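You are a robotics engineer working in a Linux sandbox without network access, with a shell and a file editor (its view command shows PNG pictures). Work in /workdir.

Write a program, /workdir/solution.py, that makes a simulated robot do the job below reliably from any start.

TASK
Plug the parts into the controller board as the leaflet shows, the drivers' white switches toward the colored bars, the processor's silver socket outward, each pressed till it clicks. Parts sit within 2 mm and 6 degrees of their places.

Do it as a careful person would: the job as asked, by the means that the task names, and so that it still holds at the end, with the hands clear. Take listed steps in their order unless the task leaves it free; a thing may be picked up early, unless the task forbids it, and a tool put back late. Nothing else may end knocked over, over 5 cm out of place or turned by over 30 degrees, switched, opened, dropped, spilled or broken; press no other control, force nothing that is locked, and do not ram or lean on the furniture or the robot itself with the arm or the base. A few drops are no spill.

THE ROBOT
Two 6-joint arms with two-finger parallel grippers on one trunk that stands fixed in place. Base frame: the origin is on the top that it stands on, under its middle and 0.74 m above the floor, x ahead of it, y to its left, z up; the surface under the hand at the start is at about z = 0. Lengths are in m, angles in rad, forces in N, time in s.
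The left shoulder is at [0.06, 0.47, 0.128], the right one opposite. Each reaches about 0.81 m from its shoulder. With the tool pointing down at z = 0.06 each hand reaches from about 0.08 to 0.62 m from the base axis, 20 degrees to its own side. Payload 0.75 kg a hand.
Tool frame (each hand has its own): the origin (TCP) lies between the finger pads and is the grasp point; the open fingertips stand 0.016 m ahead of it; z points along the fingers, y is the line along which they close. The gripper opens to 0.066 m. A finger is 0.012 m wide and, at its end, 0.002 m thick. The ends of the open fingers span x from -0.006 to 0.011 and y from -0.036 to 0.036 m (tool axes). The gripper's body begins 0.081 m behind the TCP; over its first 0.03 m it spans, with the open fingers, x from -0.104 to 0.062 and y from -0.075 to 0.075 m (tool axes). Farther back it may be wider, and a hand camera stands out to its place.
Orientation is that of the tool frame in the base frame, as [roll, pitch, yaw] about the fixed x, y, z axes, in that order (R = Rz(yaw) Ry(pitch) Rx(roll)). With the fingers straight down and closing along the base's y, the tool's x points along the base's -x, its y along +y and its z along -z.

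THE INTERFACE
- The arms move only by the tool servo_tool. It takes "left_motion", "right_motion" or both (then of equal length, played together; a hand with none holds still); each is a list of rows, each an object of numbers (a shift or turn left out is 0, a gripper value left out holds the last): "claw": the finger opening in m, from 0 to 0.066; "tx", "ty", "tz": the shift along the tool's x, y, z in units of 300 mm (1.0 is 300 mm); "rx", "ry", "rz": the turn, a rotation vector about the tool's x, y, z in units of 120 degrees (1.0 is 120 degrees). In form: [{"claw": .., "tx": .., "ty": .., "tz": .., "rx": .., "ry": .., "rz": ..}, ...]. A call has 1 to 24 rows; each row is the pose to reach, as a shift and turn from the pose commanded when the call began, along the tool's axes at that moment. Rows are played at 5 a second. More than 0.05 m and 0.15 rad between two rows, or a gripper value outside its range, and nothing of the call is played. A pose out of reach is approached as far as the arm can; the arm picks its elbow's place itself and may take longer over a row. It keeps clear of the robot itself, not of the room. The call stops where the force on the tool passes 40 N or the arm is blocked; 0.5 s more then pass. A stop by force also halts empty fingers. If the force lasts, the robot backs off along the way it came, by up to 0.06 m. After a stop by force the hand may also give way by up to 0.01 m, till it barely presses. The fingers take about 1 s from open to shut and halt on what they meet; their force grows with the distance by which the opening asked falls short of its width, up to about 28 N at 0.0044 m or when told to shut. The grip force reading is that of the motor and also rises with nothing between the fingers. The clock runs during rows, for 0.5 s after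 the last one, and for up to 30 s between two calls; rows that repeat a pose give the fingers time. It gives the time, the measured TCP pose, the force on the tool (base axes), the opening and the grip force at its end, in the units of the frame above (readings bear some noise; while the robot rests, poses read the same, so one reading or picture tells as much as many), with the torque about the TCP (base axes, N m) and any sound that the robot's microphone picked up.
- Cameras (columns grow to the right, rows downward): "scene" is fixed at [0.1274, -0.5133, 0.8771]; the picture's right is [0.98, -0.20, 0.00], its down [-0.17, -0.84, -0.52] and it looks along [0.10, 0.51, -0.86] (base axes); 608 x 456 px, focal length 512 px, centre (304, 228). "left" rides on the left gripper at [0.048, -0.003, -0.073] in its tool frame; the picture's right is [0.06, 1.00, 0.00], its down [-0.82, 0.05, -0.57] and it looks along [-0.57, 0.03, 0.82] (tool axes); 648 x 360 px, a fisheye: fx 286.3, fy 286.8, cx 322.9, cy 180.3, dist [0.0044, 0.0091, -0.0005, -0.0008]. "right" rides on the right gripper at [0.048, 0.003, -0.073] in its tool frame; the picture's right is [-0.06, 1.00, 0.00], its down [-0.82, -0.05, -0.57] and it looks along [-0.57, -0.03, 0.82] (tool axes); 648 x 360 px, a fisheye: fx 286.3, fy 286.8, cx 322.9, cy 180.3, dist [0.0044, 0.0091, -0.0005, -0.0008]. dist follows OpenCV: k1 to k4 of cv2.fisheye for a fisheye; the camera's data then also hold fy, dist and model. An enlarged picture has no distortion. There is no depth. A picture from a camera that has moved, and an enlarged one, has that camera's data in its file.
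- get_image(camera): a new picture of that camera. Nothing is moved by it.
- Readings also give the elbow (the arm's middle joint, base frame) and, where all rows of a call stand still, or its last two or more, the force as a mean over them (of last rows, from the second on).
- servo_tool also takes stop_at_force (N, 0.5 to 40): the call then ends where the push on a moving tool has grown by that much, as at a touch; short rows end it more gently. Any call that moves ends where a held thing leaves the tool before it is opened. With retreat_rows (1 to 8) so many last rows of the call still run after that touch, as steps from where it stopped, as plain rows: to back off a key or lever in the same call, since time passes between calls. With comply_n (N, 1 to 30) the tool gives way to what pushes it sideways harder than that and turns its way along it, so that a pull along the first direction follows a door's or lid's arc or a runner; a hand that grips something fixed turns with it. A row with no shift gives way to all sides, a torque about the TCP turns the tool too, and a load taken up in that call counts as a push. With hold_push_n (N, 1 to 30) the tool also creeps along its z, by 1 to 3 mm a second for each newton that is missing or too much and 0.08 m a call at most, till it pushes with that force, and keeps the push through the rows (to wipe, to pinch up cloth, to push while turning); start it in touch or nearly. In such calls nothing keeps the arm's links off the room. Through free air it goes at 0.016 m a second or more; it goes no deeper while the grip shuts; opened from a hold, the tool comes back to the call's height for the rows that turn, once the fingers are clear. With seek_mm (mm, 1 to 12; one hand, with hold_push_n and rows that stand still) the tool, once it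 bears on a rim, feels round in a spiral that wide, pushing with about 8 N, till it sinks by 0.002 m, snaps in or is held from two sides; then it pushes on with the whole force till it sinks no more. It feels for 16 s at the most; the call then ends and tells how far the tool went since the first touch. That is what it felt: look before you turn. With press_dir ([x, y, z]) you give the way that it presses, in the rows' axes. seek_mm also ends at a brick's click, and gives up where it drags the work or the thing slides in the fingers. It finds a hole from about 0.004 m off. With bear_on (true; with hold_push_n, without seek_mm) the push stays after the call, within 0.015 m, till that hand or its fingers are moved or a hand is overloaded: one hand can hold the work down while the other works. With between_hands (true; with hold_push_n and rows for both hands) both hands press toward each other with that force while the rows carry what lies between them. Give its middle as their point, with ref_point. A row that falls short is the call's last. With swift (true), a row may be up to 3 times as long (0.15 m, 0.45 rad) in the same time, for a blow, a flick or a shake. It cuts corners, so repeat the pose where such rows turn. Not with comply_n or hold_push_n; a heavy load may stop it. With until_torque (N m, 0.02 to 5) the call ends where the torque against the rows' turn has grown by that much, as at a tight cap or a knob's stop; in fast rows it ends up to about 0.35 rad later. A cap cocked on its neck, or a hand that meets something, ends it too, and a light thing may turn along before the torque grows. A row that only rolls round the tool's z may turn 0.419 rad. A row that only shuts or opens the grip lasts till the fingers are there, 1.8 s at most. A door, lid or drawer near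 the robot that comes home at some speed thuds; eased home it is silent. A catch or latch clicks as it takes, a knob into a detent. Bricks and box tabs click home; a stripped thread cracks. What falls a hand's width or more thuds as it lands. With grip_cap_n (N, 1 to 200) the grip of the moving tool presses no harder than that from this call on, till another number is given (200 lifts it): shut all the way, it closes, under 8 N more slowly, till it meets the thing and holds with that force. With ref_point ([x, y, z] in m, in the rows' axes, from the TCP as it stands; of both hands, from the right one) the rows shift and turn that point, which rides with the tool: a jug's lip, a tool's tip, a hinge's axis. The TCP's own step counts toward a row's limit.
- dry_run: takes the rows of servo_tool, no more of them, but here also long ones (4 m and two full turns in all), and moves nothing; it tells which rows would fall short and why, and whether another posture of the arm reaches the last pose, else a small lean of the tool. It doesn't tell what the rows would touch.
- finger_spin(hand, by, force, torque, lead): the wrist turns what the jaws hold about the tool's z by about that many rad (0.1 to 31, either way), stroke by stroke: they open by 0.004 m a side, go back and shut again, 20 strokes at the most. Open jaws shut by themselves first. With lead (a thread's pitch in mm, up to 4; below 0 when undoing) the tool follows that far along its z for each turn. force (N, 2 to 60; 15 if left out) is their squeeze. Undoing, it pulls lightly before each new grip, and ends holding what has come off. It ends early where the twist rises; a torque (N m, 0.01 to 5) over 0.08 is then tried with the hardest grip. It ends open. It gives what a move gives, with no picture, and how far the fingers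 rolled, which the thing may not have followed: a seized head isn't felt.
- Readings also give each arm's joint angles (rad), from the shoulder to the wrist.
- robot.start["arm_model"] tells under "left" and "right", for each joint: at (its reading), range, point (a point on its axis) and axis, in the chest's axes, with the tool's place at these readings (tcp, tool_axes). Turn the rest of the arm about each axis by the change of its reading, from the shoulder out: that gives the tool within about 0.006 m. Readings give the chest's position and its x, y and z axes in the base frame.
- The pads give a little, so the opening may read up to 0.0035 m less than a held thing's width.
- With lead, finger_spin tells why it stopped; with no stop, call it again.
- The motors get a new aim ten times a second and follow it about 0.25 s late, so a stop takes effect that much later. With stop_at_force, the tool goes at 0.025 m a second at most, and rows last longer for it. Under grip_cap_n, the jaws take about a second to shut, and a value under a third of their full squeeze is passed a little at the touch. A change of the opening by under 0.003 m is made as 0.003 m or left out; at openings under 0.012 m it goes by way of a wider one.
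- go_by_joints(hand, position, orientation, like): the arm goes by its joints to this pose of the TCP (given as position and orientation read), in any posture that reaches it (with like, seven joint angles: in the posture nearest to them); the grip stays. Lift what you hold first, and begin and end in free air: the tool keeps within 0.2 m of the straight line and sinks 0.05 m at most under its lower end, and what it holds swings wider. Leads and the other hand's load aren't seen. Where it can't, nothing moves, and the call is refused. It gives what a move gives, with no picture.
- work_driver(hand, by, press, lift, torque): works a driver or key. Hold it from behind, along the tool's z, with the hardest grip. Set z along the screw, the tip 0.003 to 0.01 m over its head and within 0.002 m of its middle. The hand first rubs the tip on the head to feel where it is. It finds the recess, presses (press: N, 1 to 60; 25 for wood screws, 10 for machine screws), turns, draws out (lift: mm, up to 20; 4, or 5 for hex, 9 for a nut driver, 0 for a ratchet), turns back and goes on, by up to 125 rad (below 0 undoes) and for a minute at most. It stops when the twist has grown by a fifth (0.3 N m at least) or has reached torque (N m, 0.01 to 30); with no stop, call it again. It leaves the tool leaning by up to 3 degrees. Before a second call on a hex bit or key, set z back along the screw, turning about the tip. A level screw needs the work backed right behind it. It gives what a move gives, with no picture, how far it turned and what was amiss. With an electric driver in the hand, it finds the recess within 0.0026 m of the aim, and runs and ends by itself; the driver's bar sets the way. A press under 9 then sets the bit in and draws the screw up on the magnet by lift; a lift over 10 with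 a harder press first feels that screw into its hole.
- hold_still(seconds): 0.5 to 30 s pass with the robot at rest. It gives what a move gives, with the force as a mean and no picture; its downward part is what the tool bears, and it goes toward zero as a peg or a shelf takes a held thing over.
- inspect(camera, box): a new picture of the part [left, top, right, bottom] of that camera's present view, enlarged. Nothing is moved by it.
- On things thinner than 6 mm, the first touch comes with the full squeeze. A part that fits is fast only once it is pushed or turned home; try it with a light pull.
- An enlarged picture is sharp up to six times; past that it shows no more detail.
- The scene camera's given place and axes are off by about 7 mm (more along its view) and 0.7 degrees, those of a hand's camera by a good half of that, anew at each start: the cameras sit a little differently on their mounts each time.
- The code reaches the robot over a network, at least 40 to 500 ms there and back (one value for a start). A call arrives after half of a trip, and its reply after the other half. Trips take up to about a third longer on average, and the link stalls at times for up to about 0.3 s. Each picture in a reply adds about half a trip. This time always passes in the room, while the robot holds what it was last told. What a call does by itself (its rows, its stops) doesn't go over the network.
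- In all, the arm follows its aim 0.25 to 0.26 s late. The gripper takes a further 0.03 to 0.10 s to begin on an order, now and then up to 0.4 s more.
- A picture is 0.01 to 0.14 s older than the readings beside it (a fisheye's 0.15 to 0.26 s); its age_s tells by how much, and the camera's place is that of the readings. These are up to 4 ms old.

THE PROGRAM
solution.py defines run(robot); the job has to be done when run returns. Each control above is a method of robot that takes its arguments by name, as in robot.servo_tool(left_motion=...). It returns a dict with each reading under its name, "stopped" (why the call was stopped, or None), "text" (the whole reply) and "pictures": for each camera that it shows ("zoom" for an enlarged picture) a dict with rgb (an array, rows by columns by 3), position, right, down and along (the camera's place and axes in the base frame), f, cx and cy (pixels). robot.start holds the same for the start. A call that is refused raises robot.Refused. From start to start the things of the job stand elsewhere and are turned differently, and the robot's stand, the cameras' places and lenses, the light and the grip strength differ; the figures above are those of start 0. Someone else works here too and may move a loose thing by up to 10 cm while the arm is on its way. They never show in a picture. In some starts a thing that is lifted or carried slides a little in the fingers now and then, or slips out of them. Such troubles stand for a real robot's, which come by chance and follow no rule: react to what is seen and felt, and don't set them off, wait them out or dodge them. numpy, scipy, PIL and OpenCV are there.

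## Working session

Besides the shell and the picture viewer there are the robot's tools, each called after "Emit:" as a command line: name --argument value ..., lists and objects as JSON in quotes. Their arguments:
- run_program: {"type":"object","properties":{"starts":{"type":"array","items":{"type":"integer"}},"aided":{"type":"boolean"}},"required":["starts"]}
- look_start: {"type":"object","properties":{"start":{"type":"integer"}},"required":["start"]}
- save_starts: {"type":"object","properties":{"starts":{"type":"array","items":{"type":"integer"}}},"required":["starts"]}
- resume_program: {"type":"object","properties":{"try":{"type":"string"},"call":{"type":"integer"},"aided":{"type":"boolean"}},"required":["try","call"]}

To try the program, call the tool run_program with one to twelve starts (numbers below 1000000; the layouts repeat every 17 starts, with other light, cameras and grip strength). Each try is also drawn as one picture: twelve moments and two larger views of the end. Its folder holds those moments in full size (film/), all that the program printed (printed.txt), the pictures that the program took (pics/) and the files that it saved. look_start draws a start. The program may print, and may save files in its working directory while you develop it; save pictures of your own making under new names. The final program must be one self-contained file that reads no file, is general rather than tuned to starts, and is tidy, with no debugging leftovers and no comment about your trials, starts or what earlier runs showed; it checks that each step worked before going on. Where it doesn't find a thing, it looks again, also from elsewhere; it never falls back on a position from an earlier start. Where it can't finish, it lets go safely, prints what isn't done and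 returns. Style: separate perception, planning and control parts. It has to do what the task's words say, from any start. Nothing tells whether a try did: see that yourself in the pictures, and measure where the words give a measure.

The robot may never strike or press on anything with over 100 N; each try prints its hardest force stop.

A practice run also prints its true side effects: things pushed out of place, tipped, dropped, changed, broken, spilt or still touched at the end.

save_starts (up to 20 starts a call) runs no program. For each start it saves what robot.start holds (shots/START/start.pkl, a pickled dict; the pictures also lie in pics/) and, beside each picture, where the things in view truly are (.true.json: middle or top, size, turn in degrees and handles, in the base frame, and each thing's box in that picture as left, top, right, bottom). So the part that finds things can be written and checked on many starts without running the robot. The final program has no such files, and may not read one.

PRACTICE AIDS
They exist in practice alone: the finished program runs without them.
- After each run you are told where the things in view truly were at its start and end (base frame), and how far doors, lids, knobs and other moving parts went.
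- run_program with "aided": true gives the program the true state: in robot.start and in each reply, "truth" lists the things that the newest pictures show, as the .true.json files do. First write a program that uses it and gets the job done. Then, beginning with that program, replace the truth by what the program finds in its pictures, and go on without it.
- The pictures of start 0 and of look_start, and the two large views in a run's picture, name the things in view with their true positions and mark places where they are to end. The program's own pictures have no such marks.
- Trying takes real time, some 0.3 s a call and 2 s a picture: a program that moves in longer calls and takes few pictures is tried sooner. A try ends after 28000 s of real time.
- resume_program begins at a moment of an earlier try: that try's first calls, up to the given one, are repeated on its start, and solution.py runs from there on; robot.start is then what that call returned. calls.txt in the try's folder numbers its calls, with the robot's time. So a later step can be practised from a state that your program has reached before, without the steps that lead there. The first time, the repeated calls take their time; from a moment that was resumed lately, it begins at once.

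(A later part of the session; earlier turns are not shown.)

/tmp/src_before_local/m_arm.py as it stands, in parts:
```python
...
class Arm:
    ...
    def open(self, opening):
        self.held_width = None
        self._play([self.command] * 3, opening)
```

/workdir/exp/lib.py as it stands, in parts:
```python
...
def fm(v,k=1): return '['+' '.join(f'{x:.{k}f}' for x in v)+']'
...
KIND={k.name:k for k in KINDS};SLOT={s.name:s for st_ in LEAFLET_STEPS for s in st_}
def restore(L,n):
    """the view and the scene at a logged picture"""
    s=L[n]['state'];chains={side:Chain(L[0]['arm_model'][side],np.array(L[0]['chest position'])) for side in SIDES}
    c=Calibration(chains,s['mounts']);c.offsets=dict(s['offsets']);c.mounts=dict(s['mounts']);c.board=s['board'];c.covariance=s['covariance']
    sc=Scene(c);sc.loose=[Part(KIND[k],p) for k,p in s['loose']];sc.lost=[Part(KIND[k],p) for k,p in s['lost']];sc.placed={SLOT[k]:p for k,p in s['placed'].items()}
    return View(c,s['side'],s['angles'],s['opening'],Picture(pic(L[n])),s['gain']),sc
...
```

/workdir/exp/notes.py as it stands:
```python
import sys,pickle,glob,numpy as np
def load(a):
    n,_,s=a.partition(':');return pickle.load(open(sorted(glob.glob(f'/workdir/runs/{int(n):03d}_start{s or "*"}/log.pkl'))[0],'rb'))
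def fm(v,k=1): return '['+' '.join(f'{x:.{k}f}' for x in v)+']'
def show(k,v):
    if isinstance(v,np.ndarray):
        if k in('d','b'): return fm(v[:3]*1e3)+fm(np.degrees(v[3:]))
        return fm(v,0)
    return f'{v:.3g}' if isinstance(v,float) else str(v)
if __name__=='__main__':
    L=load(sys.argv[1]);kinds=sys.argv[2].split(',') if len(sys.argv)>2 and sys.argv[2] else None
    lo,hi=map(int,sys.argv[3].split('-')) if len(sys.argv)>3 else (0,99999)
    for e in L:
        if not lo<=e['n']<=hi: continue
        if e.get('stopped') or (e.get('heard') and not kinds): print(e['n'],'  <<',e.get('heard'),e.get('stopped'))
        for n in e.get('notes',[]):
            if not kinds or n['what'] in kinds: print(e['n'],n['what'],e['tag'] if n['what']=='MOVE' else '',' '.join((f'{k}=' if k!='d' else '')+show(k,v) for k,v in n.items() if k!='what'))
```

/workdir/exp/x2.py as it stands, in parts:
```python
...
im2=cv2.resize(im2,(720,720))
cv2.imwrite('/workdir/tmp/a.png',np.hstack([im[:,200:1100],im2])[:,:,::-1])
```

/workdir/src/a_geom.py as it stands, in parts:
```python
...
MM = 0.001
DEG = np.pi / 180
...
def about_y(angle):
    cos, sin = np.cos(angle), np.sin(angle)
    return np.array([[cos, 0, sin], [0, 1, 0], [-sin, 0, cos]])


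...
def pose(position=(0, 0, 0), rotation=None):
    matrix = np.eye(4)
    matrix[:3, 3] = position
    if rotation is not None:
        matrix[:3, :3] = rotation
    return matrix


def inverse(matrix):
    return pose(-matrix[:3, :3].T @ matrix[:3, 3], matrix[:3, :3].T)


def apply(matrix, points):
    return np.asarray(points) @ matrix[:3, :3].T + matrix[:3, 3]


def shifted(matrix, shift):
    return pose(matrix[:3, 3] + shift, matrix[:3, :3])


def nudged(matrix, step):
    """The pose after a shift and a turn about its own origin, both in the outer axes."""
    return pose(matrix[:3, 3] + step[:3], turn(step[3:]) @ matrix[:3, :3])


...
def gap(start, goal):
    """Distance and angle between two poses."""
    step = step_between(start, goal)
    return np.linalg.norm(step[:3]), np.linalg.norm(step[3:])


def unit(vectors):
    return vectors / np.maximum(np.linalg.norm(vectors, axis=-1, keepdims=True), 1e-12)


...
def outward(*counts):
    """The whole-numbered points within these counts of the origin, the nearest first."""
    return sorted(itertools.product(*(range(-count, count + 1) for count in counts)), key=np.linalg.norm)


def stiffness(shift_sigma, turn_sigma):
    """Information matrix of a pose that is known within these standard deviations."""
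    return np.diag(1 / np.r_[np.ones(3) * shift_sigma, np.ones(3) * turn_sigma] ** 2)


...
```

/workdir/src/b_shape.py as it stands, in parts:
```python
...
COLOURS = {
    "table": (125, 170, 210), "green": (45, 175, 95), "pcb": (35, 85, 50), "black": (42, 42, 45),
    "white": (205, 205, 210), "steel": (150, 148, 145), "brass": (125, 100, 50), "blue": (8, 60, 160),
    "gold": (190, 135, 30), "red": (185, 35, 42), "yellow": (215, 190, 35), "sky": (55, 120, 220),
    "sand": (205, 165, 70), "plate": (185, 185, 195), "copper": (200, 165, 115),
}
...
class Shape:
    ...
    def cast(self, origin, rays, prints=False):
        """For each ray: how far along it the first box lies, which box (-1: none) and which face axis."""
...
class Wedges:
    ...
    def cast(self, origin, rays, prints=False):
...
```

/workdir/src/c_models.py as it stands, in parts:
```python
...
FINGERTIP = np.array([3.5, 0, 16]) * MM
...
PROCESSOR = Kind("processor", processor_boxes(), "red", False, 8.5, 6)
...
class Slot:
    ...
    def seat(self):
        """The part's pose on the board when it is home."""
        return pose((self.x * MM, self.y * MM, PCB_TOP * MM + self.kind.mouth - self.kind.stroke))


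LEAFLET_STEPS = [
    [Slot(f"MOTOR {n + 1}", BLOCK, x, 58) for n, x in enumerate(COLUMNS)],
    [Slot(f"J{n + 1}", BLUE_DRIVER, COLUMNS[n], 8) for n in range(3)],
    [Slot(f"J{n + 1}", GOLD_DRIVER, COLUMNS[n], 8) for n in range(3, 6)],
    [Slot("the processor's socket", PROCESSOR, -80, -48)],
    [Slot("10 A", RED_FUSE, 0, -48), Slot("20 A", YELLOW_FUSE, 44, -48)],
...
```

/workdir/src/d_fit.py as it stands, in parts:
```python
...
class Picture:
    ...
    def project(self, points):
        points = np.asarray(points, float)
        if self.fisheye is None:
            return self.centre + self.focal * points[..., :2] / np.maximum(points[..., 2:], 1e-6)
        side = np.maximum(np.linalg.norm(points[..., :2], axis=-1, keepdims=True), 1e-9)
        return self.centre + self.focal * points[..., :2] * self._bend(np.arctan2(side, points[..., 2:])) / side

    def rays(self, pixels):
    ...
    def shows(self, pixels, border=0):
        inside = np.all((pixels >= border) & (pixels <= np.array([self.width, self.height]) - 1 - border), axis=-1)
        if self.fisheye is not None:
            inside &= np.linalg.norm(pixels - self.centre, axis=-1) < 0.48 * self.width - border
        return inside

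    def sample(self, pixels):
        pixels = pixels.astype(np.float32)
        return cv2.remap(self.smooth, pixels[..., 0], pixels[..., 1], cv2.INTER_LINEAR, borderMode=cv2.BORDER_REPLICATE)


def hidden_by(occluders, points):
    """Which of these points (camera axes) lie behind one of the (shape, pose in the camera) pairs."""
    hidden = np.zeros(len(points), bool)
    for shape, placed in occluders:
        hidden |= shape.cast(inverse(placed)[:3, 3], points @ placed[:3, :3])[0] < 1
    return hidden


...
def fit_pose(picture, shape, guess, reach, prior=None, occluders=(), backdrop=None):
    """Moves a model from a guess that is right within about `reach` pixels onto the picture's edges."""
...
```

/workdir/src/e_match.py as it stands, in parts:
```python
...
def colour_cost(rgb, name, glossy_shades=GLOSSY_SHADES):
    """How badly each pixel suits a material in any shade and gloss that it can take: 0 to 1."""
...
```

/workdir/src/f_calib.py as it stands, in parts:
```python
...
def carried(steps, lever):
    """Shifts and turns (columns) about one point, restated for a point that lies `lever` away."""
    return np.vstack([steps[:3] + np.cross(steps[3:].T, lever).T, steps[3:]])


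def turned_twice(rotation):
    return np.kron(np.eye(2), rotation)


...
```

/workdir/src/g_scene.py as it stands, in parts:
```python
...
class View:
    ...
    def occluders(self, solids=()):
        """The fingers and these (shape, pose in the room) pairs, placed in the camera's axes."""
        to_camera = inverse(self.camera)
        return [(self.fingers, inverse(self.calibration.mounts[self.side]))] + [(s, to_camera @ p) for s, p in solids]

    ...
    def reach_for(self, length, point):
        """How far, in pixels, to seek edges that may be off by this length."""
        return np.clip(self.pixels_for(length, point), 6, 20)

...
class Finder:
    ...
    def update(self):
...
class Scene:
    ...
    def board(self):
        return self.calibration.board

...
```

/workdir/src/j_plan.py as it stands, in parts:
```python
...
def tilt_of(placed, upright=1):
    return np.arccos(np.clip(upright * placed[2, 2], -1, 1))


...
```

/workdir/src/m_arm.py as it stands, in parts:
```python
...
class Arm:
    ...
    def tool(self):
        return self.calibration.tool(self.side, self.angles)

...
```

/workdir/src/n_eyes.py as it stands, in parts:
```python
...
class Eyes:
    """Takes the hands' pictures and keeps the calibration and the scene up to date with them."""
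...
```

```bash
cd /workdir/exp && cat y2.py; echo ------; cat y5.py | head -30; python - <<'E'
from notes import load
L=load('034:506'); print([x for x in L[409]['truth'] if 'red fuse' in x['name']])
E
```

```text
from lib import *
from notes import load
import glob,pickle,sys
out=[]
for run in sys.argv[1].split(','):
  for f in sorted(glob.glob(f'/workdir/runs/{run}_start*/log.pkl')):
    L=pickle.load(open(f,'rb'));touched=False
    for e in L:
        for n in e.get('notes',[]):
            if n['what']=='MOVE': touched=False
            if n['what'] in('dab','push'): touched=True
            if n['what']=='held' and 'load' in e and (np.linalg.norm(n['d'][3:])>4*DEG or np.linalg.norm(n['d'][:3])>1.8*MM):
                name,lp,gt,gw,sup=e['load'];kind=KIND[name];view,sc=restore(L,e['n']);c=sc.calibration;side=e['state']['side']
                tc=inverse(c.mounts[side]);placed=c.tool(side,view.angles)@lp;reach=view.reach_for(1.5*MM,placed[:3,3])
                f0=fit_pose(view.picture,kind.shape,tc@lp,reach,stiffness(np.array([3,3,0.4])*MM,0.1),view.occluders())
                est=c.tool(side,view.angles)@nudged(lp,n['d']);e0=view.camera@f0.pose
                mid=apply(est,kind.shape.middle);tr=None
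                for k in range(e['n'],0,-1):
                    cand=[x for x in L[k].get('truth') or [] if name.split()[0] in x['name'] and name.split()[-1] in x['name']]
                    if cand:
                        tr=min(cand,key=lambda x:np.linalg.norm(np.array(x['centre'])-mid));break
                print(f.split('/')[3][:3],f.split('/')[3][9:],e['n'],name[:6],'T' if touched else ' ',f"prev {sup:.2f} first {f0.support:.2f}/{f0.count} {st(step_between(lp,c.mounts[side]@f0.pose))} chosen {n['sup']:.2f} {st(n['d'])} tilt was {tilt_of(placed)/DEG:.0f} first {tilt_of(e0)/DEG:.0f} chosen {tilt_of(est)/DEG:.0f} true {tr['tilt']}")
------
from lib import *
import glob,pickle,sys
def variant(view,c,side,kind,lp,sup,mode):
    tc=inverse(c.mounts[side]);placed=c.tool(side,view.angles)@lp;reach=view.reach_for(1.5*MM,placed[:3,3]);occ=view.occluders()
    def fit_from(x,z,tilt):
        guess=pose(FINGERTIP+np.array([x,0,z])*3*MM,about_y(tilt*12*DEG))@shifted(lp,-FINGERTIP)
        prior=stiffness(np.array([3,3,1.5 if x or z or tilt else 0.4])*MM,0.1)
        if mode.get('pinch'):
            s,a=mode['pinch']
            A=carried(turned_twice(tc[:3,:3].T),FINGERTIP-guess[:3,3])
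            prior=prior+A.T@stiffness(np.array([np.inf,s*MM,np.inf]),np.array([a,np.inf,a]))@A
        return fit_pose(view.picture,kind.shape,tc@guess,reach,prior,occ)
    first=fit_from(0,0,0);d,a=gap(first.pose,tc@lp)
    if mode.get('keep') and first.support>mode['keep'] and d<0.7*MM and a<1.5*DEG: return first
    return first_good(itertools.chain([first],itertools.starmap(fit_from,outward(3,2,2)[1:])),max(0.65,sup-0.05))
MODES={'old':{},'keep':dict(keep=0.67),'p1':dict(keep=0.67,pinch=(1,0.03)),'p2':dict(keep=0.67,pinch=(0.5,0.012)),'p3':dict(keep=0.67,pinch=(0.3,0.006))}
out=[]
for f in sorted(glob.glob(f'/workdir/runs/{sys.argv[1]}_start*/log.pkl')):
    L=pickle.load(open(f,'rb'));touched=False
    for e in L:
        for n in e.get('notes',[]):
            if n['what']=='MOVE': touched=False
            if n['what'] in('dab','push'): touched=True
            if n['what']=='held' and 'load' in e:
                name,lp,gt,gw,sup=e['load'];kind=KIND[name];view,sc=restore(L,e['n']);c=sc.calibration;side=e['state']['side']
                mid=apply(c.tool(side,view.angles)@lp,kind.shape.middle);tr=None
                for k in range(e['n'],0,-1):
                    cand=[x for x in L[k].get('truth') or [] if name.split()[0] in x['name'] and name.split()[-1] in x['name']]
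                    cand=[x for x in cand if np.linalg.norm(np.array(x['centre'])-mid)<0.02]
                    if cand or e['n']-k>2: break
[{'name': 'red fuse', 'centre': [0.339, 0.06, 0.034], 'size': [0.019, 0.005, 0.019], 'yaw': -90.0, 'tilt': 11, 'foot_top_z': [0.024, 0.043]}]
```

```bash
cd /workdir/exp && cat > z1.py <<'E'
# caches all pictures of a held fuse, with the truth
import glob,pickle,numpy as np
out=[]
for f in sorted(glob.glob('/workdir/runs/03[0-9]_start*/log.pkl')+glob.glob('/workdir/runs/02[5-9]_start*/log.pkl')):
    L=pickle.load(open(f,'rb'));touched=False;mv=0
    head={k:v for k,v in L[0].items() if k in('arm_model','chest position')}
    for e in L:
        for n in e.get('notes',[]):
            if n['what']=='MOVE': touched=False;mv=e['n']
            if n['what'] in('dab','push'): touched=True
            if n['what']=='held' and 'load' in e and 'fuse' in e['load'][0] and len(e['load'])==5:
                tr=None
                for k in range(e['n'],e['n']-3,-1):
                    c=[x for x in L[k].get('truth') or [] if x['name']==e['load'][0]]
                    if c: tr=c[0];break
                out.append(dict(id=f.split('/')[3][:3]+':'+f.split('/')[3][9:],n=e['n'],mv=mv,tag=e['tag'],touched=touched,note=n,truth=tr,L=[head,{k:e[k] for k in('state','pics','load')}]))
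pickle.dump(out,open('/workdir/tmp/fuses.pkl','wb'));print(len(out))
E
python z1.py && cat > z2.py <<'E'
from lib import *
import pickle,collections
D=pickle.load(open('/workdir/tmp/fuses.pkl','rb'))
rows=[]
for d in D:
    if not d['truth']: continue
    view,sc=restore(d['L'],1);c=sc.calibration;side=view.side;name,lp,gt,gw,sup=d['L'][1]['load'];kind=KIND[name]
    new=nudged(lp,d['note']['d']);est=c.tool(side,view.angles)@new
    sight=unit((inverse(new)@c.mounts[side])[:3,3]-kind.shape.middle)
    slant=np.degrees(np.arccos(sight[2]))
    err=tilt_of(est)/DEG-d['truth']['tilt'];de=(apply(est,kind.shape.middle)-d['truth']['centre'])/MM
    rows.append((slant,err,d['note']['sup'],d['touched'],np.linalg.norm(de)))
    if abs(err)>6 or np.linalg.norm(de)>4: print(d['id'],d['n'],d['tag'],name[:3],'T' if d['touched'] else '-',f"slant {slant:.0f} sup {d['note']['sup']:.2f} tilt {tilt_of(est)/DEG:.0f} true {d['truth']['tilt']}",fm(de,0))
R=np.array(rows,float)
for lo,hi in((0,10),(10,20),(20,30),(30,50),(50,100),(100,180)):
    m=(R[:,0]>=lo)&(R[:,0]<hi)
    if m.any(): print(lo,hi,m.sum(),'err>6:',np.sum(np.abs(R[m,1])>6),'median |err|',np.median(np.abs(R[m,1])).round(1),'sup',np.percentile(R[m,2],[5,25,50,90]).round(2))
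E
python z2.py
```

```text
383
025:308 448 10 A red - slant 24 sup 0.79 tilt 0 true 1 [8 3 -1]
025:308 452 10 A red - slant 24 sup 0.82 tilt 1 true 0 [8 3 0]
025:308 477 20 A yel - slant 16 sup 0.68 tilt 1 true 1 [8 3 1]
025:308 481 20 A yel - slant 16 sup 0.70 tilt 0 true 0 [7 2 1]
025:312 422 20 A yel - slant 12 sup 0.76 tilt 1 true 1 [-5 1 -0]
025:312 426 20 A yel - slant 13 sup 0.73 tilt 0 true 0 [-5 1 -0]
025:312 445 10 A red - slant 13 sup 0.86 tilt 0 true 1 [-5 1 -0]
025:312 449 10 A red - slant 13 sup 0.85 tilt 1 true 0 [-4 1 -0]
025:313 425 10 A red - slant 4 sup 0.88 tilt 12 true 0 [3 0 -1]
025:313 430 10 A red T slant 5 sup 0.87 tilt 2 true 12 [3 0 -1]
025:313 432 10 A red T slant 9 sup 0.83 tilt 6 true 12 [2 0 -1]
025:313 443 10 A red T slant 2 sup 0.79 tilt 4 true 14 [4 -1 -1]
025:313 445 10 A red T slant 4 sup 0.77 tilt 3 true 13 [2 -0 -1]
025:313 449 10 A red T slant 7 sup 0.82 tilt 3 true 10 [2 1 -0]
025:318 443 10 A red - slant 17 sup 0.82 tilt 2 true 2 [-2 3 -1]
025:319 403 10 A red - slant 5 sup 0.85 tilt 10 true 21 [-3 -5 -2]
025:319 407 10 A red - slant 4 sup 0.83 tilt 9 true 11 [-1 -4 -2]
025:319 429 table yel - slant 89 sup 0.65 tilt 58 true 37 [-1 -2 1]
025:319 448 20 A yel - slant 14 sup 0.85 tilt 1 true 1 [-2 -4 0]
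025:319 452 20 A yel - slant 14 sup 0.86 tilt 1 true 0 [-1 -4 -1]
025:322 409 table red - slant 63 sup 0.84 tilt 89 true 87 [5 2 0]
025:322 426 10 A red - slant 13 sup 0.80 tilt 1 true 2 [3 3 1]
025:322 430 10 A red - slant 13 sup 0.78 tilt 2 true 0 [3 3 1]
025:322 456 table yel - slant 117 sup 0.81 tilt 89 true 87 [4 2 1]
025:322 474 20 A yel - slant 13 sup 0.78 tilt 2 true 2 [4 2 1]
025:322 478 20 A yel - slant 13 sup 0.78 tilt 0 true 0 [3 3 1]
028:10 406 20 A yel - slant 26 sup 0.80 tilt 2 true 2 [1 -5 1]
028:10 410 20 A yel - slant 26 sup 0.82 tilt 1 true 0 [1 -4 1]
028:311 700 10 A red - slant 13 sup 0.83 tilt 1 true 1 [3 -3 1]
028:311 737 20 A yel - slant 13 sup 0.84 tilt 1 true 1 [2 -3 1]
028:311 741 20 A yel - slant 4 sup 0.87 tilt 14 true 0 [4 -4 1]
028:311 746 20 A yel T slant 9 sup 0.80 tilt 11 true 16 [3 -4 -0]
028:311 748 20 A yel T slant 13 sup 0.78 tilt 15 true 15 [3 -4 1]
028:401 418 20 A yel - slant 27 sup 0.75 tilt 1 true 1 [1 -4 0]
028:401 422 20 A yel - slant 27 sup 0.74 tilt 1 true 1 [2 -4 -0]
028:401 449 10 A red - slant 2 sup 0.80 tilt 27 true 1 [6 -2 1]
028:409 464 10 A red - slant 25 sup 0.83 tilt 1 true 1 [3 2 -1]
028:409 501 20 A yel - slant 16 sup 0.76 tilt 1 true 1 [3 3 -0]
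028:409 505 20 A yel - slant 17 sup 0.74 tilt 2 true 0 [3 3 -2]
028:411 851 20 A yel - slant 13 sup 0.83 tilt 1 true 1 [1 4 -1]
028:411 855 20 A yel - slant 13 sup 0.82 tilt 0 true 1 [1 4 -1]
028:417 457 20 A yel - slant 13 sup 0.83 tilt 1 true 1 [4 3 0]
028:417 461 20 A yel - slant 5 sup 0.90 tilt 9 true 0 [6 3 0]
028:417 466 20 A yel T slant 8 sup 0.86 tilt 5 true 10 [5 3 -0]
028:417 468 20 A yel T slant 3 sup 0.83 tilt 8 true 10 [7 4 -1]
028:417 472 20 A yel T slant 4 sup 0.88 tilt 1 true 18 [7 4 -2]
028:417 478 20 A yel T slant 4 sup 0.86 tilt 9 true 19 [5 3 -1]
028:417 480 20 A yel T slant 4 sup 0.88 tilt 10 true 19 [6 3 -2]
028:417 484 20 A yel T slant 8 sup 0.87 tilt 4 true 10 [5 3 -1]
028:417 506 10 A red - slant 23 sup 0.87 tilt 1 true 2 [4 4 -2]
028:417 510 10 A red - slant 23 sup 0.87 tilt 1 true 0 [4 4 -2]
028:430 449 10 A red - slant 21 sup 0.91 tilt 1 true 1 [4 -2 2]
028:430 453 10 A red - slant 21 sup 0.88 tilt 1 true 0 [3 -3 2]
028:430 476 table yel - slant 120 sup 0.80 tilt 90 true 87 [3 -2 2]
028:430 493 20 A yel - slant 11 sup 0.89 tilt 1 true 1 [3 -3 1]
028:430 497 20 A yel - slant 11 sup 0.89 tilt 0 true 1 [3 -4 1]
030:311 497 table yel - slant 118 sup 0.78 tilt 90 true 87 [3 -2 2]
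030:401 416 20 A yel - slant 27 sup 0.73 tilt 1 true 1 [2 -5 0]
030:401 420 20 A yel - slant 27 sup 0.74 tilt 1 true 1 [2 -4 0]
030:411 425 20 A yel - slant 13 sup 0.79 tilt 0 true 1 [1 5 -0]
030:411 429 20 A yel - slant 13 sup 0.80 tilt 1 true 1 [1 5 -0]
030:411 449 10 A red - slant 21 sup 0.88 tilt 0 true 1 [-0 4 -1]
030:417 503 20 A yel - slant 13 sup 0.86 tilt 0 true 0 [4 3 1]
030:417 507 20 A yel - slant 4 sup 0.89 tilt 9 true 0 [6 3 1]
030:417 512 20 A yel T slant 7 sup 0.92 tilt 4 true 10 [5 3 0]
030:417 514 20 A yel T slant 9 sup 0.85 tilt 5 true 10 [4 3 0]
030:417 518 20 A yel T slant 3 sup 0.85 tilt 7 true 5 [5 3 0]
030:417 525 20 A yel T slant 4 sup 0.81 tilt 1 true 13 [5 3 -0]
030:417 527 20 A yel T slant 4 sup 0.77 tilt 2 true 12 [5 3 -0]
030:417 531 20 A yel T slant 5 sup 0.76 tilt 1 true 12 [6 3 -1]
030:417 540 20 A yel T slant 6 sup 0.73 tilt 7 true 2 [5 3 -4]
030:417 604 20 A yel - slant 21 sup 0.77 tilt 8 true 9 [3 3 1]
030:417 608 20 A yel - slant 22 sup 0.86 tilt 0 true 0 [3 4 0]
030:417 632 10 A red - slant 23 sup 0.88 tilt 2 true 1 [4 4 -2]
030:417 636 10 A red - slant 23 sup 0.88 tilt 0 true 0 [4 4 -2]
030:441 416 table red - slant 64 sup 0.83 tilt 89 true 87 [4 2 1]
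030:441 431 10 A red - slant 14 sup 0.80 tilt 1 true 1 [4 3 2]
030:441 435 10 A red - slant 14 sup 0.77 tilt 0 true 1 [3 3 1]
030:441 453 table yel - slant 118 sup 0.81 tilt 90 true 87 [4 1 1]
030:441 469 20 A yel - slant 14 sup 0.76 tilt 0 true 1 [4 3 1]
030:441 473 20 A yel - slant 14 sup 0.75 tilt 1 true 0 [3 2 0]
030:443 598 20 A yel - slant 23 sup 0.78 tilt 0 true 0 [3 3 -1]
030:444 410 10 A red - slant 22 sup 0.86 tilt 0 true 0 [8 2 0]
030:444 414 10 A red - slant 22 sup 0.86 tilt 1 true 0 [8 1 1]
030:444 434 20 A yel - slant 13 sup 0.70 tilt 1 true 1 [8 2 1]
030:444 438 20 A yel - slant 13 sup 0.72 tilt 1 true 1 [8 2 1]
030:445 419 20 A yel - slant 16 sup 0.68 tilt 1 true 1 [1 5 -1]
030:445 423 20 A yel - slant 15 sup 0.73 tilt 2 true 2 [2 5 -1]
030:445 449 10 A red - slant 21 sup 0.83 tilt 0 true 0 [1 4 -1]
030:447 462 10 A red - slant 14 sup 0.79 tilt 1 true 1 [4 -3 2]
030:447 466 10 A red - slant 14 sup 0.80 tilt 0 true 0 [4 -4 1]
030:447 487 table yel - slant 117 sup 0.79 tilt 90 true 87 [4 -3 3]
030:447 503 20 A yel - slant 14 sup 0.81 tilt 1 true 1 [3 -4 1]
030:447 507 20 A yel - slant 14 sup 0.83 tilt 1 true 1 [4 -4 1]
031:448 502 10 A red - slant 22 sup 0.87 tilt 1 true 1 [-5 1 0]
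031:448 506 10 A red - slant 22 sup 0.86 tilt 0 true 0 [-5 1 0]
031:448 529 20 A yel - slant 24 sup 0.68 tilt 0 true 1 [-5 1 -1]
031:448 533 20 A yel - slant 24 sup 0.69 tilt 0 true 1 [-5 1 -1]
031:450 509 20 A yel - slant 24 sup 0.80 tilt 1 true 1 [-1 4 -0]
031:450 513 20 A yel - slant 24 sup 0.80 tilt 0 true 0 [-1 4 1]
031:451 574 20 A yel - slant 25 sup 0.80 tilt 2 true 2 [4 3 1]
031:451 578 20 A yel - slant 26 sup 0.75 tilt 1 true 0 [4 4 0]
031:451 602 10 A red - slant 22 sup 0.80 tilt 1 true 1 [4 5 -1]
031:451 606 10 A red - slant 22 sup 0.84 tilt 1 true 0 [4 4 -0]
031:454 646 20 A yel - slant 22 sup 0.73 tilt 0 true 0 [-2 4 0]
031:455 502 10 A red - slant 15 sup 0.81 tilt 11 true 20 [-2 -5 -1]
031:455 506 10 A red - slant 3 sup 0.84 tilt 13 true 9 [-0 -5 1]
031:455 545 table yel - slant 98 sup 0.67 tilt 88 true 63 [-2 -3 -2]
031:455 562 20 A yel - slant 23 sup 0.83 tilt 1 true 0 [-1 -5 -0]
031:455 566 20 A yel - slant 24 sup 0.82 tilt 1 true 0 [-2 -4 0]
032:456 410 20 A yel T slant 7 sup 0.79 tilt 17 true 3 [2 -1 -2]
032:458 418 table red - slant 118 sup 0.71 tilt 90 true 87 [4 2 2]
032:458 436 10 A red - slant 23 sup 0.87 tilt 1 true 1 [4 3 -1]
032:458 440 10 A red - slant 23 sup 0.87 tilt 0 true 0 [4 3 -1]
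032:458 465 table yel - slant 119 sup 0.76 tilt 90 true 88 [4 2 1]
032:458 482 20 A yel - slant 23 sup 0.68 tilt 0 true 2 [4 3 1]
032:458 486 20 A yel - slant 23 sup 0.71 tilt 1 true 1 [4 2 -0]
032:460 451 10 A red - slant 23 sup 0.79 tilt 0 true 0 [3 3 -1]
032:460 490 20 A yel - slant 24 sup 0.76 tilt 0 true 1 [3 3 0]
032:461 417 10 A red - slant 21 sup 0.89 tilt 1 true 0 [8 3 0]
032:461 421 10 A red - slant 21 sup 0.84 tilt 1 true 1 [8 2 1]
032:461 441 20 A yel - slant 23 sup 0.72 tilt 0 true 0 [8 2 2]
032:461 445 20 A yel - slant 23 sup 0.76 tilt 0 true 0 [8 2 1]
032:462 416 20 A yel - slant 25 sup 0.80 tilt 0 true 0 [2 5 -1]
032:462 420 20 A yel - slant 25 sup 0.82 tilt 0 true 0 [2 5 0]
032:462 429 20 A yel T slant 21 sup 0.83 tilt 5 true 4 [2 5 0]
032:462 431 20 A yel T slant 22 sup 0.80 tilt 4 true 4 [2 5 -1]
032:462 435 20 A yel T slant 22 sup 0.86 tilt 0 true 0 [1 5 -0]
032:462 460 10 A red - slant 24 sup 0.89 tilt 0 true 0 [0 4 -1]
032:462 482 table red - slant 91 sup 0.80 tilt 88 true 85 [2 3 -2]
032:462 529 table red - slant 115 sup 0.75 tilt 90 true 88 [1 3 -2]
032:462 545 10 A red - slant 15 sup 0.83 tilt 0 true 1 [1 5 -1]
032:462 549 10 A red - slant 15 sup 0.83 tilt 0 true 1 [2 5 -0]
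032:463 406 20 A yel T slant 3 sup 0.80 tilt 20 true 3 [-3 0 -0]
032:463 408 20 A yel T slant 8 sup 0.87 tilt 14 true 3 [-2 -1 -1]
032:463 412 20 A yel T slant 12 sup 0.89 tilt 4 true 10 [-1 -0 -2]
032:463 418 20 A yel T slant 4 sup 0.67 tilt 14 true 39 [2 1 -12]
032:464 469 10 A red - slant 26 sup 0.85 tilt 0 true 1 [4 -2 2]
032:464 473 10 A red - slant 25 sup 0.86 tilt 1 true 0 [3 -3 1]
032:464 495 table yel - slant 116 sup 0.80 tilt 91 true 87 [4 -3 2]
032:464 511 20 A yel - slant 26 sup 0.74 tilt 1 true 0 [3 -4 1]
032:464 515 20 A yel - slant 26 sup 0.79 tilt 1 true 1 [3 -5 1]
032:465 423 20 A yel - slant 22 sup 0.89 tilt 1 true 1 [-6 1 0]
032:465 427 20 A yel - slant 22 sup 0.88 tilt 0 true 0 [-6 1 -0]
032:465 447 10 A red - slant 23 sup 0.92 tilt 1 true 1 [-5 2 0]
032:465 451 10 A red - slant 23 sup 0.91 tilt 0 true 0 [-5 2 0]
034:1004 433 10 A red - slant 23 sup 0.86 tilt 1 true 1 [3 2 -1]
034:1004 471 20 A yel - slant 23 sup 0.76 tilt 1 true 1 [3 3 0]
034:1004 475 20 A yel - slant 23 sup 0.71 tilt 1 true 0 [3 3 -0]
034:501 482 10 A red - slant 20 sup 0.85 tilt 3 true 3 [-2 4 -0]
034:502 422 20 A yel - slant 24 sup 0.80 tilt 1 true 1 [5 3 -0]
034:502 426 20 A yel - slant 24 sup 0.79 tilt 0 true 0 [4 3 1]
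034:502 435 20 A yel T slant 22 sup 0.77 tilt 3 true 2 [3 3 1]
034:502 437 20 A yel T slant 22 sup 0.77 tilt 2 true 2 [4 3 1]
034:502 441 20 A yel T slant 22 sup 0.80 tilt 0 true 0 [3 3 0]
034:502 463 10 A red - slant 25 sup 0.88 tilt 1 true 2 [4 4 -1]
034:502 467 10 A red - slant 25 sup 0.80 tilt 1 true 1 [4 4 -1]
034:503 394 20 A yel - slant 20 sup 0.75 tilt 1 true 1 [1 -4 1]
034:503 398 20 A yel - slant 20 sup 0.84 tilt 1 true 1 [0 -4 1]
034:506 405 10 A red - slant 20 sup 0.71 tilt 8 true 18 [-2 -4 0]
034:506 409 10 A red - slant 19 sup 0.68 tilt 1 true 11 [-3 -5 1]
034:506 419 10 A red T slant 14 sup 0.65 tilt 4 true 68 [-6 -5 -11]
034:506 421 10 A red T slant 3 sup 0.66 tilt 22 true 68 [-3 -6 -10]
034:506 426 10 A red T slant 5 sup 0.66 tilt 3 true 46 [-7 -6 -10]
034:506 430 10 A red T slant 6 sup 0.63 tilt 2 true 43 [-8 -5 -13]
034:506 432 10 A red T slant 5 sup 0.60 tilt 1 true 43 [-7 -5 -12]
034:506 436 10 A red T slant 6 sup 0.67 tilt 2 true 44 [-9 -6 -16]
034:506 460 table red - slant 87 sup 0.72 tilt 87 true 77 [-2 -3 -1]
034:506 492 10 A red - slant 25 sup 0.87 tilt 1 true 1 [-0 -4 -1]
034:506 515 table yel - slant 103 sup 0.74 tilt 64 true 35 [-1 -3 -1]
034:506 536 20 A yel - slant 21 sup 0.84 tilt 1 true 1 [-2 -4 -0]
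0 10 39 err>6: 28 median |err| 9.8 sup [0.65 0.78 0.83 0.88]
10 20 109 err>6: 5 median |err| 0.4 sup [0.7  0.76 0.8  0.86]
20 30 170 err>6: 0 median |err| 0.4 sup [0.72 0.77 0.83 0.89]
30 50 3 err>6: 0 median |err| 0.9 sup [0.79 0.79 0.8  0.81]
50 100 20 err>6: 3 median |err| 1.8 sup [0.67 0.78 0.82 0.89]
100 180 42 err>6: 1 median |err| 1.8 sup [0.69 0.72 0.76 0.82]
```

```bash
cd /workdir/exp
sed -i "s/out.append(dict(id=/out.append(dict(proc=proc,id=/; s/^    head={k:v/    proc=next((x['centre'] for e in L[::-1] for x in e.get('truth') or [] if 'processor' in x['name']),None)\n    head={k:v/" z1.py && python z1.py && cat > z3.py <<'E'
from lib import *
import pickle,sys,time
D=[d for d in pickle.load(open('/workdir/tmp/fuses.pkl','rb')) if d['truth']]
def info(d):
    view,sc=restore(d['L'],1);c=sc.calibration;side=view.side;name,lp,gt,gw,sup=d['L'][1]['load'];kind=KIND[name]
    off=apply(sc.board@LEAFLET_STEPS[3][0].seat(),PROCESSOR.shape.middle)-d['proc'];off[2]=0
    return view,sc,c,side,kind,lp,gt,gw,sup,np.array(d['truth']['centre'])+off
def slant_of(kind,placed): return np.degrees(np.arccos(unit(inverse(placed)[:3,3]-kind.shape.middle)[2]))
if __name__=='__main__':
  part=int(sys.argv[1]);out={};rng=np.random.default_rng(0)
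  for i,d in enumerate(D):
    view,sc,c,side,kind,lp,gt,gw,sup,tc=info(d);to_camera=inverse(c.mounts[side]);tool=c.tool(side,view.angles)
    new=nudged(lp,d['note']['d']);bad=abs(tilt_of(tool@new)/DEG-d['truth']['tilt'])>5
    u=rng.random()
    if not(bad or d['touched'] or u<0.3 or d['note']['sup']<0.72) or i%2!=part: continue
    reach=view.reach_for(1.5*MM,(tool@lp)[:3,3]);occ=view.occluders();cands=[];t0=time.time()
    for x,z,tilt in outward(3,2,6):
        if abs(tilt)>2 and (abs(x)>2 or abs(z)>1): continue
        guess=pose(FINGERTIP+np.array([x,0,z])*3*MM,about_y(tilt*12*DEG))@shifted(lp,-FINGERTIP)
        at_tips=carried(turned_twice(to_camera[:3,:3].T),FINGERTIP-guess[:3,3])
        prior=stiffness(np.array([3,3,1.5 if x or z or tilt else 0.4])*MM,0.1)+at_tips.T@Eyes.PINCH@at_tips
        f=fit_pose(view.picture,kind.shape,to_camera@guess,reach,prior,occ)
        cands.append(((x,z,tilt),f.pose,f.support,f.count))
    out[i]=cands
    pickle.dump(out,open(f'/workdir/tmp/cands{part}.pkl','wb'))
  print(len(out),time.time()-t0,len(cands))
E
(OMP_NUM_THREADS=1 python z3.py 0 & OMP_NUM_THREADS=1 python z3.py 1; wait)
```

```text
383
83 4.109630346298218 295
88 4.407496690750122 295
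```

```bash
cd /workdir/exp && cat > z4.py <<'E'
from z3 import *
C={}
for p in (0,1): C.update(pickle.load(open(f'/workdir/tmp/cands{p}.pkl','rb')))
T={}
for i,cands in C.items():
    d=D[i];view,sc,c,side,kind,lp,gt,gw,sup,tc=info(d);to_camera=inverse(c.mounts[side]);cam=view.camera;P=view.picture
    mid=apply(to_camera@lp,kind.shape.middle);ctr=P.project(mid);half=0.028*P.focal[0]/np.linalg.norm(mid);N=80
    px=np.stack(np.meshgrid(*np.linspace(ctr-half,ctr+half,N).T),axis=-1);rays=P.rays(px).reshape(-1,3)
    rgb=(P.sample(px)*view.gain).reshape(-1,3)
    merit=(0.5-colour_cost(rgb,kind.colour))*2
    merit*=P.shows(px).ravel()&~hidden_by(view.occluders(),rays*np.linalg.norm(mid)/np.linalg.norm(rays,axis=1)[:,None])
    cell=(56/N)**2;rows=[]
    for key,ps,s,n in cands:
        which=kind.shape.cast(inverse(ps)[:3,3],rays@ps[:3,:3])[1]
        area=merit[kind.shape.names[which]==kind.colour].sum()*cell*(np.linalg.norm(apply(ps,kind.shape.middle))/np.linalg.norm(mid))**0
        est=cam@ps;dd,aa=gap(ps,to_camera@lp)
        rows.append((*key,s,n,area,tilt_of(est)/DEG-d['truth']['tilt'],np.linalg.norm(apply(est,kind.shape.middle)-tc)/MM,slant_of(kind,ps),dd/MM,aa/DEG,np.sum(kind.shape.names[which]==kind.colour)*cell))
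    T[i]=(np.array(rows),sup)
pickle.dump(T,open('/workdir/tmp/table.pkl','wb'))
E
python z4.py && cat > z5.py <<'E'
import pickle,numpy as np,sys
T=pickle.load(open('/workdir/tmp/table.pkl','rb'));D=[d for d in pickle.load(open('/workdir/tmp/fuses.pkl','rb')) if d['truth']]
S,N,A,ET,EP,SL,DD,AA,AR=range(3,12)
ok=lambda r: abs(r[ET])<5.5 and r[EP]<3.5
def old(R,sup):
    R=R[np.abs(R[:,2])<=2];un=R[0,DD]<0.7 and R[0,AA]<1.5;th=0.65 if un else max(0.65,sup-0.05)
    g=np.flatnonzero(R[:,S]>th);return R[g[0]] if len(g) else R[R[:,S].argmax()]
rules={'old':old,'oracle':lambda R,s:min(R,key=lambda r:not ok(r)),'maxsup':lambda R,s:R[R[:,S].argmax()]}
for t in (0.3,0.4,0.5,0.6): rules[f'ev{t}']=lambda R,s,t=t:R[(R[:,N]*(R[:,S]-t)).argmax()]
for w in (50,100,200,400): rules[f'area+{w}sup']=lambda R,s,w=w:R[(R[:,A]+w*R[:,S]).argmax()]
for t in (0.4,0.5):
  for w in (0.25,0.5,1): rules[f'ev{t}+{w}area']=lambda R,s,w=w,t=t:R[(R[:,N]*(R[:,S]-t)+w*R[:,A]).argmax()]
if __name__=='__main__':
  for k,f in rules.items():
    res={i:ok(f(*T[i])) for i in T};o={i:ok(old(*T[i])) for i in T}
    print(k,'wrong',sum(not v for v in res.values()),'of',len(res),'newly wrong',sum(o[i] and not res[i] for i in T))
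E
python z5.py
```

```text
old wrong 39 of 171 newly wrong 0
oracle wrong 2 of 171 newly wrong 0
maxsup wrong 111 of 171 newly wrong 82
ev0.3 wrong 56 of 171 newly wrong 42
ev0.4 wrong 59 of 171 newly wrong 42
ev0.5 wrong 72 of 171 newly wrong 49
ev0.6 wrong 83 of 171 newly wrong 58
area+50sup wrong 45 of 171 newly wrong 21
area+100sup wrong 58 of 171 newly wrong 33
area+200sup wrong 66 of 171 newly wrong 45
area+400sup wrong 83 of 171 newly wrong 57
ev0.4+0.25area wrong 37 of 171 newly wrong 26
ev0.4+0.5area wrong 28 of 171 newly wrong 17
ev0.4+1area wrong 26 of 171 newly wrong 15
ev0.5+0.25area wrong 44 of 171 newly wrong 30
ev0.5+0.5area wrong 30 of 171 newly wrong 18
ev0.5+1area wrong 26 of 171 newly wrong 14
```

```bash
cd /workdir/exp && cat > z6.py <<'E'
from z5 import *
import itertools
o={i:ok(old(*T[i])) for i in T};out=[]
for t,we,wa,ld,la,cap in itertools.product((0.4,0.5),(0,0.5,1),(1,),(0,2,5,10),(0,0.5,1.5),(10,20,40)):
    f=lambda R:R[(we*R[:,N]*(R[:,S]-t)+wa*R[:,A]-np.minimum(cap,ld*R[:,DD]+la*R[:,AA])).argmax()]
    res={i:ok(f(T[i][0])) for i in T}
    out.append((sum(not v for v in res.values()),sum(o[i] and not res[i] for i in T),t,we,wa,ld,la,cap))
for r in sorted(out)[:6]: print(r)
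_,_,t,we,wa,ld,la,cap=sorted(out)[0]
for i in T:
    R=T[i][0];sc=we*R[:,N]*(R[:,S]-t)+wa*R[:,A]-np.minimum(cap,ld*R[:,DD]+la*R[:,AA]);r=R[sc.argmax()]
    if not ok(r):
        g=[k for k in range(len(R)) if ok(R[k])];b=R[max(g,key=lambda k:sc[k])] if g else r*0
        fm=lambda r:'s%.2f n%d a%.0f/%.0f et%.0f ep%.1f sl%.0f d%.1f'%(r[S],r[N],r[A],r[AR],r[ET],r[EP],r[SL],r[DD])
        print(i,D[i]['id'],D[i]['n'],'old ok' if o[i] else '',fm(r),'| right',fm(b))
E
python z6.py
```

```text
(11, np.int64(1), 0.4, 1, 1, 5, 0.5, 40)
(13, np.int64(1), 0.4, 1, 1, 2, 1.5, 40)
(14, np.int64(0), 0.4, 1, 1, 5, 1.5, 40)
(14, np.int64(0), 0.4, 1, 1, 10, 0, 40)
(14, np.int64(1), 0.5, 1, 1, 2, 1.5, 40)
(14, np.int64(1), 0.5, 1, 1, 5, 0.5, 40)
44 025:319 403  s0.94 n149 a95/126 et-10 ep2.7 sl4 d3.2 | right s0.71 n213 a96/143 et5 ep3.4 sl10 d8.4
104 028:416 470  s0.75 n219 a133/223 et3 ep4.5 sl120 d1.5 | right s0.41 n214 a119/243 et-3 ep3.4 sl113 d2.3
206 031:450 536  s0.73 n274 a112/236 et5 ep4.5 sl118 d1.6 | right s0.44 n263 a98/243 et-1 ep3.4 sl112 d1.8
226 031:455 502  s0.85 n216 a52/166 et-7 ep1.6 sl13 d4.4 | right s0.83 n211 a67/142 et-1 ep1.5 sl8 d6.4
268 032:462 429 old ok s0.65 n164 a-41/133 et17 ep3.3 sl5 d3.3 | right s0.83 n199 a-106/196 et1 ep2.0 sl21 d1.2
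280 032:463 408  s0.81 n204 a100/123 et21 ep3.0 sl3 d1.6 | right s0.67 n242 a54/193 et0 ep0.9 sl19 d6.2
360 034:506 419  s0.58 n254 a227/283 et-13 ep1.9 sl33 d18.7 | right s0.00 n0 a0/0 et-0 ep0.0 sl0 d0.0
366 034:506 460  s0.73 n168 a126/254 et8 ep1.7 sl85 d1.5 | right s0.00 n0 a0/0 et0 ep0.0 sl0 d0.0
119 028:430 476  s0.80 n203 a139/224 et3 ep3.9 sl120 d0.3 | right s0.76 n204 a141/224 et-3 ep3.3 sl113 d2.1
149 030:417 540  s0.64 n217 a103/217 et23 ep2.7 sl24 d9.3 | right s0.70 n223 a45/140 et4 ep2.3 sl5 d4.9
279 032:463 406  s0.79 n207 a97/119 et17 ep2.5 sl3 d6.7 | right s0.67 n243 a50/181 et1 ep1.1 sl18 d1.3
```

```bash
cd /workdir/exp && cat > z7.py <<'E'
from z3 import *
ims=[]
for i in map(int,sys.argv[1].split(',')):
    d=D[i];view,sc,c,side,kind,lp,gt,gw,sup,tc=info(d);to_camera=inverse(c.mounts[side]);P=view.picture
    mid=apply(to_camera@lp,kind.shape.middle);ctr=P.project(mid);half=0.024*P.focal[0]/np.linalg.norm(mid);N=220
    px=np.stack(np.meshgrid(*np.linspace(ctr-half,ctr+half,N).T),axis=-1);rgb=P.sample(px)*view.gain
    own=colour_cost(rgb,kind.colour);m1=1-2*own;m2=np.min([colour_cost(rgb,n) for n in('pcb','black','table')],axis=0)-own
    g=lambda m:np.repeat(np.uint8(np.clip(128+127*m,0,255))[...,None],3,2)
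    ims.append(np.ascontiguousarray(np.vstack([np.uint8(P.sample(px)),g(m1),g(m2)])));print(i,view.gain)
cv2.imwrite('/workdir/tmp/a.png',np.hstack(ims)[...,::-1])
E
rm -f ../tmp/a.png; python z7.py 268,279,44,149,226
```

```text
268 [1.8135 2.3164 2.6371]
279 [1.2631 1.3194 1.3302]
44 [1.1185 1.0756 1.0274]
149 [1.258  1.2245 1.2367]
226 [1.5789 1.5468 1.5878]
```

View /workdir/tmp/a.png

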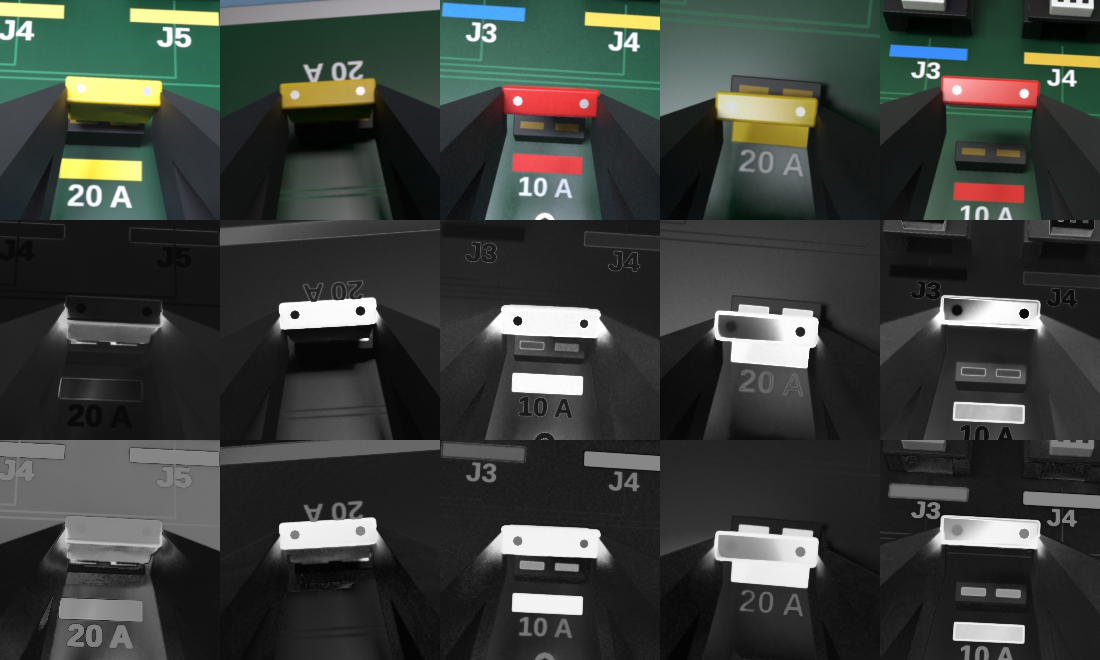

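```bash
cd /workdir/exp && python - <<'E'
s=open('z4.py').read()
s=s.replace("merit=(0.5-colour_cost(rgb,kind.colour))*2","""rgb=rgb/view.gain[1];chroma=rgb-rgb.mean(1,keepdims=True);tint=unit(np.array(COLOURS[kind.colour])-np.mean(COLOURS[kind.colour]))
    al=chroma@tint;ac=np.linalg.norm(chroma-al[:,None]*tint,axis=1);merit=np.clip((al-float(sys.argv[1])*ac)/(float(sys.argv[2])+float(sys.argv[3])*rgb.mean(1))-1,-1,1)""")
open('z4.py','w').write(s)
s=open('z6.py').read()
s=s.replace("itertools.product((0.4,0.5),(0,0.5,1),(1,),(0,2,5,10),(0,0.5,1.5),(10,20,40))","itertools.product((0.4,0.5),(0.5,1,2),(1,),(2,5,10),(0,0.5,1.5),(20,40,80))").replace("sum(o[i] and not res[i] for i in T)","int(sum(o[i] and not res[i] for i in T))").replace("[:6]","[:3]").replace("for i in T:\n    R","for i in T if len(sys.argv)>1 else []:\n    R")
open('z6.py','w').write(s)
E
for p in "1 3 0.1" "1 2 0.2" "1.5 2 0.05"; do echo $p; python z4.py $p && python z6.py; done
```

```text
1 3 0.1
(13, 2, 0.4, 1, 1, 5, 0.5, 80)
(14, 0, 0.4, 1, 1, 10, 0, 80)
(14, 1, 0.4, 0.5, 1, 5, 1.5, 80)
1 2 0.2
(14, 3, 0.4, 1, 1, 5, 0.5, 80)
(15, 0, 0.4, 1, 1, 5, 1.5, 80)
(15, 1, 0.4, 1, 1, 10, 0, 80)
1.5 2 0.05
(15, 4, 0.4, 1, 1, 2, 1.5, 80)
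(15, 4, 0.4, 2, 1, 5, 0.5, 20)
(15, 4, 0.4, 2, 1, 5, 0.5, 40)
```

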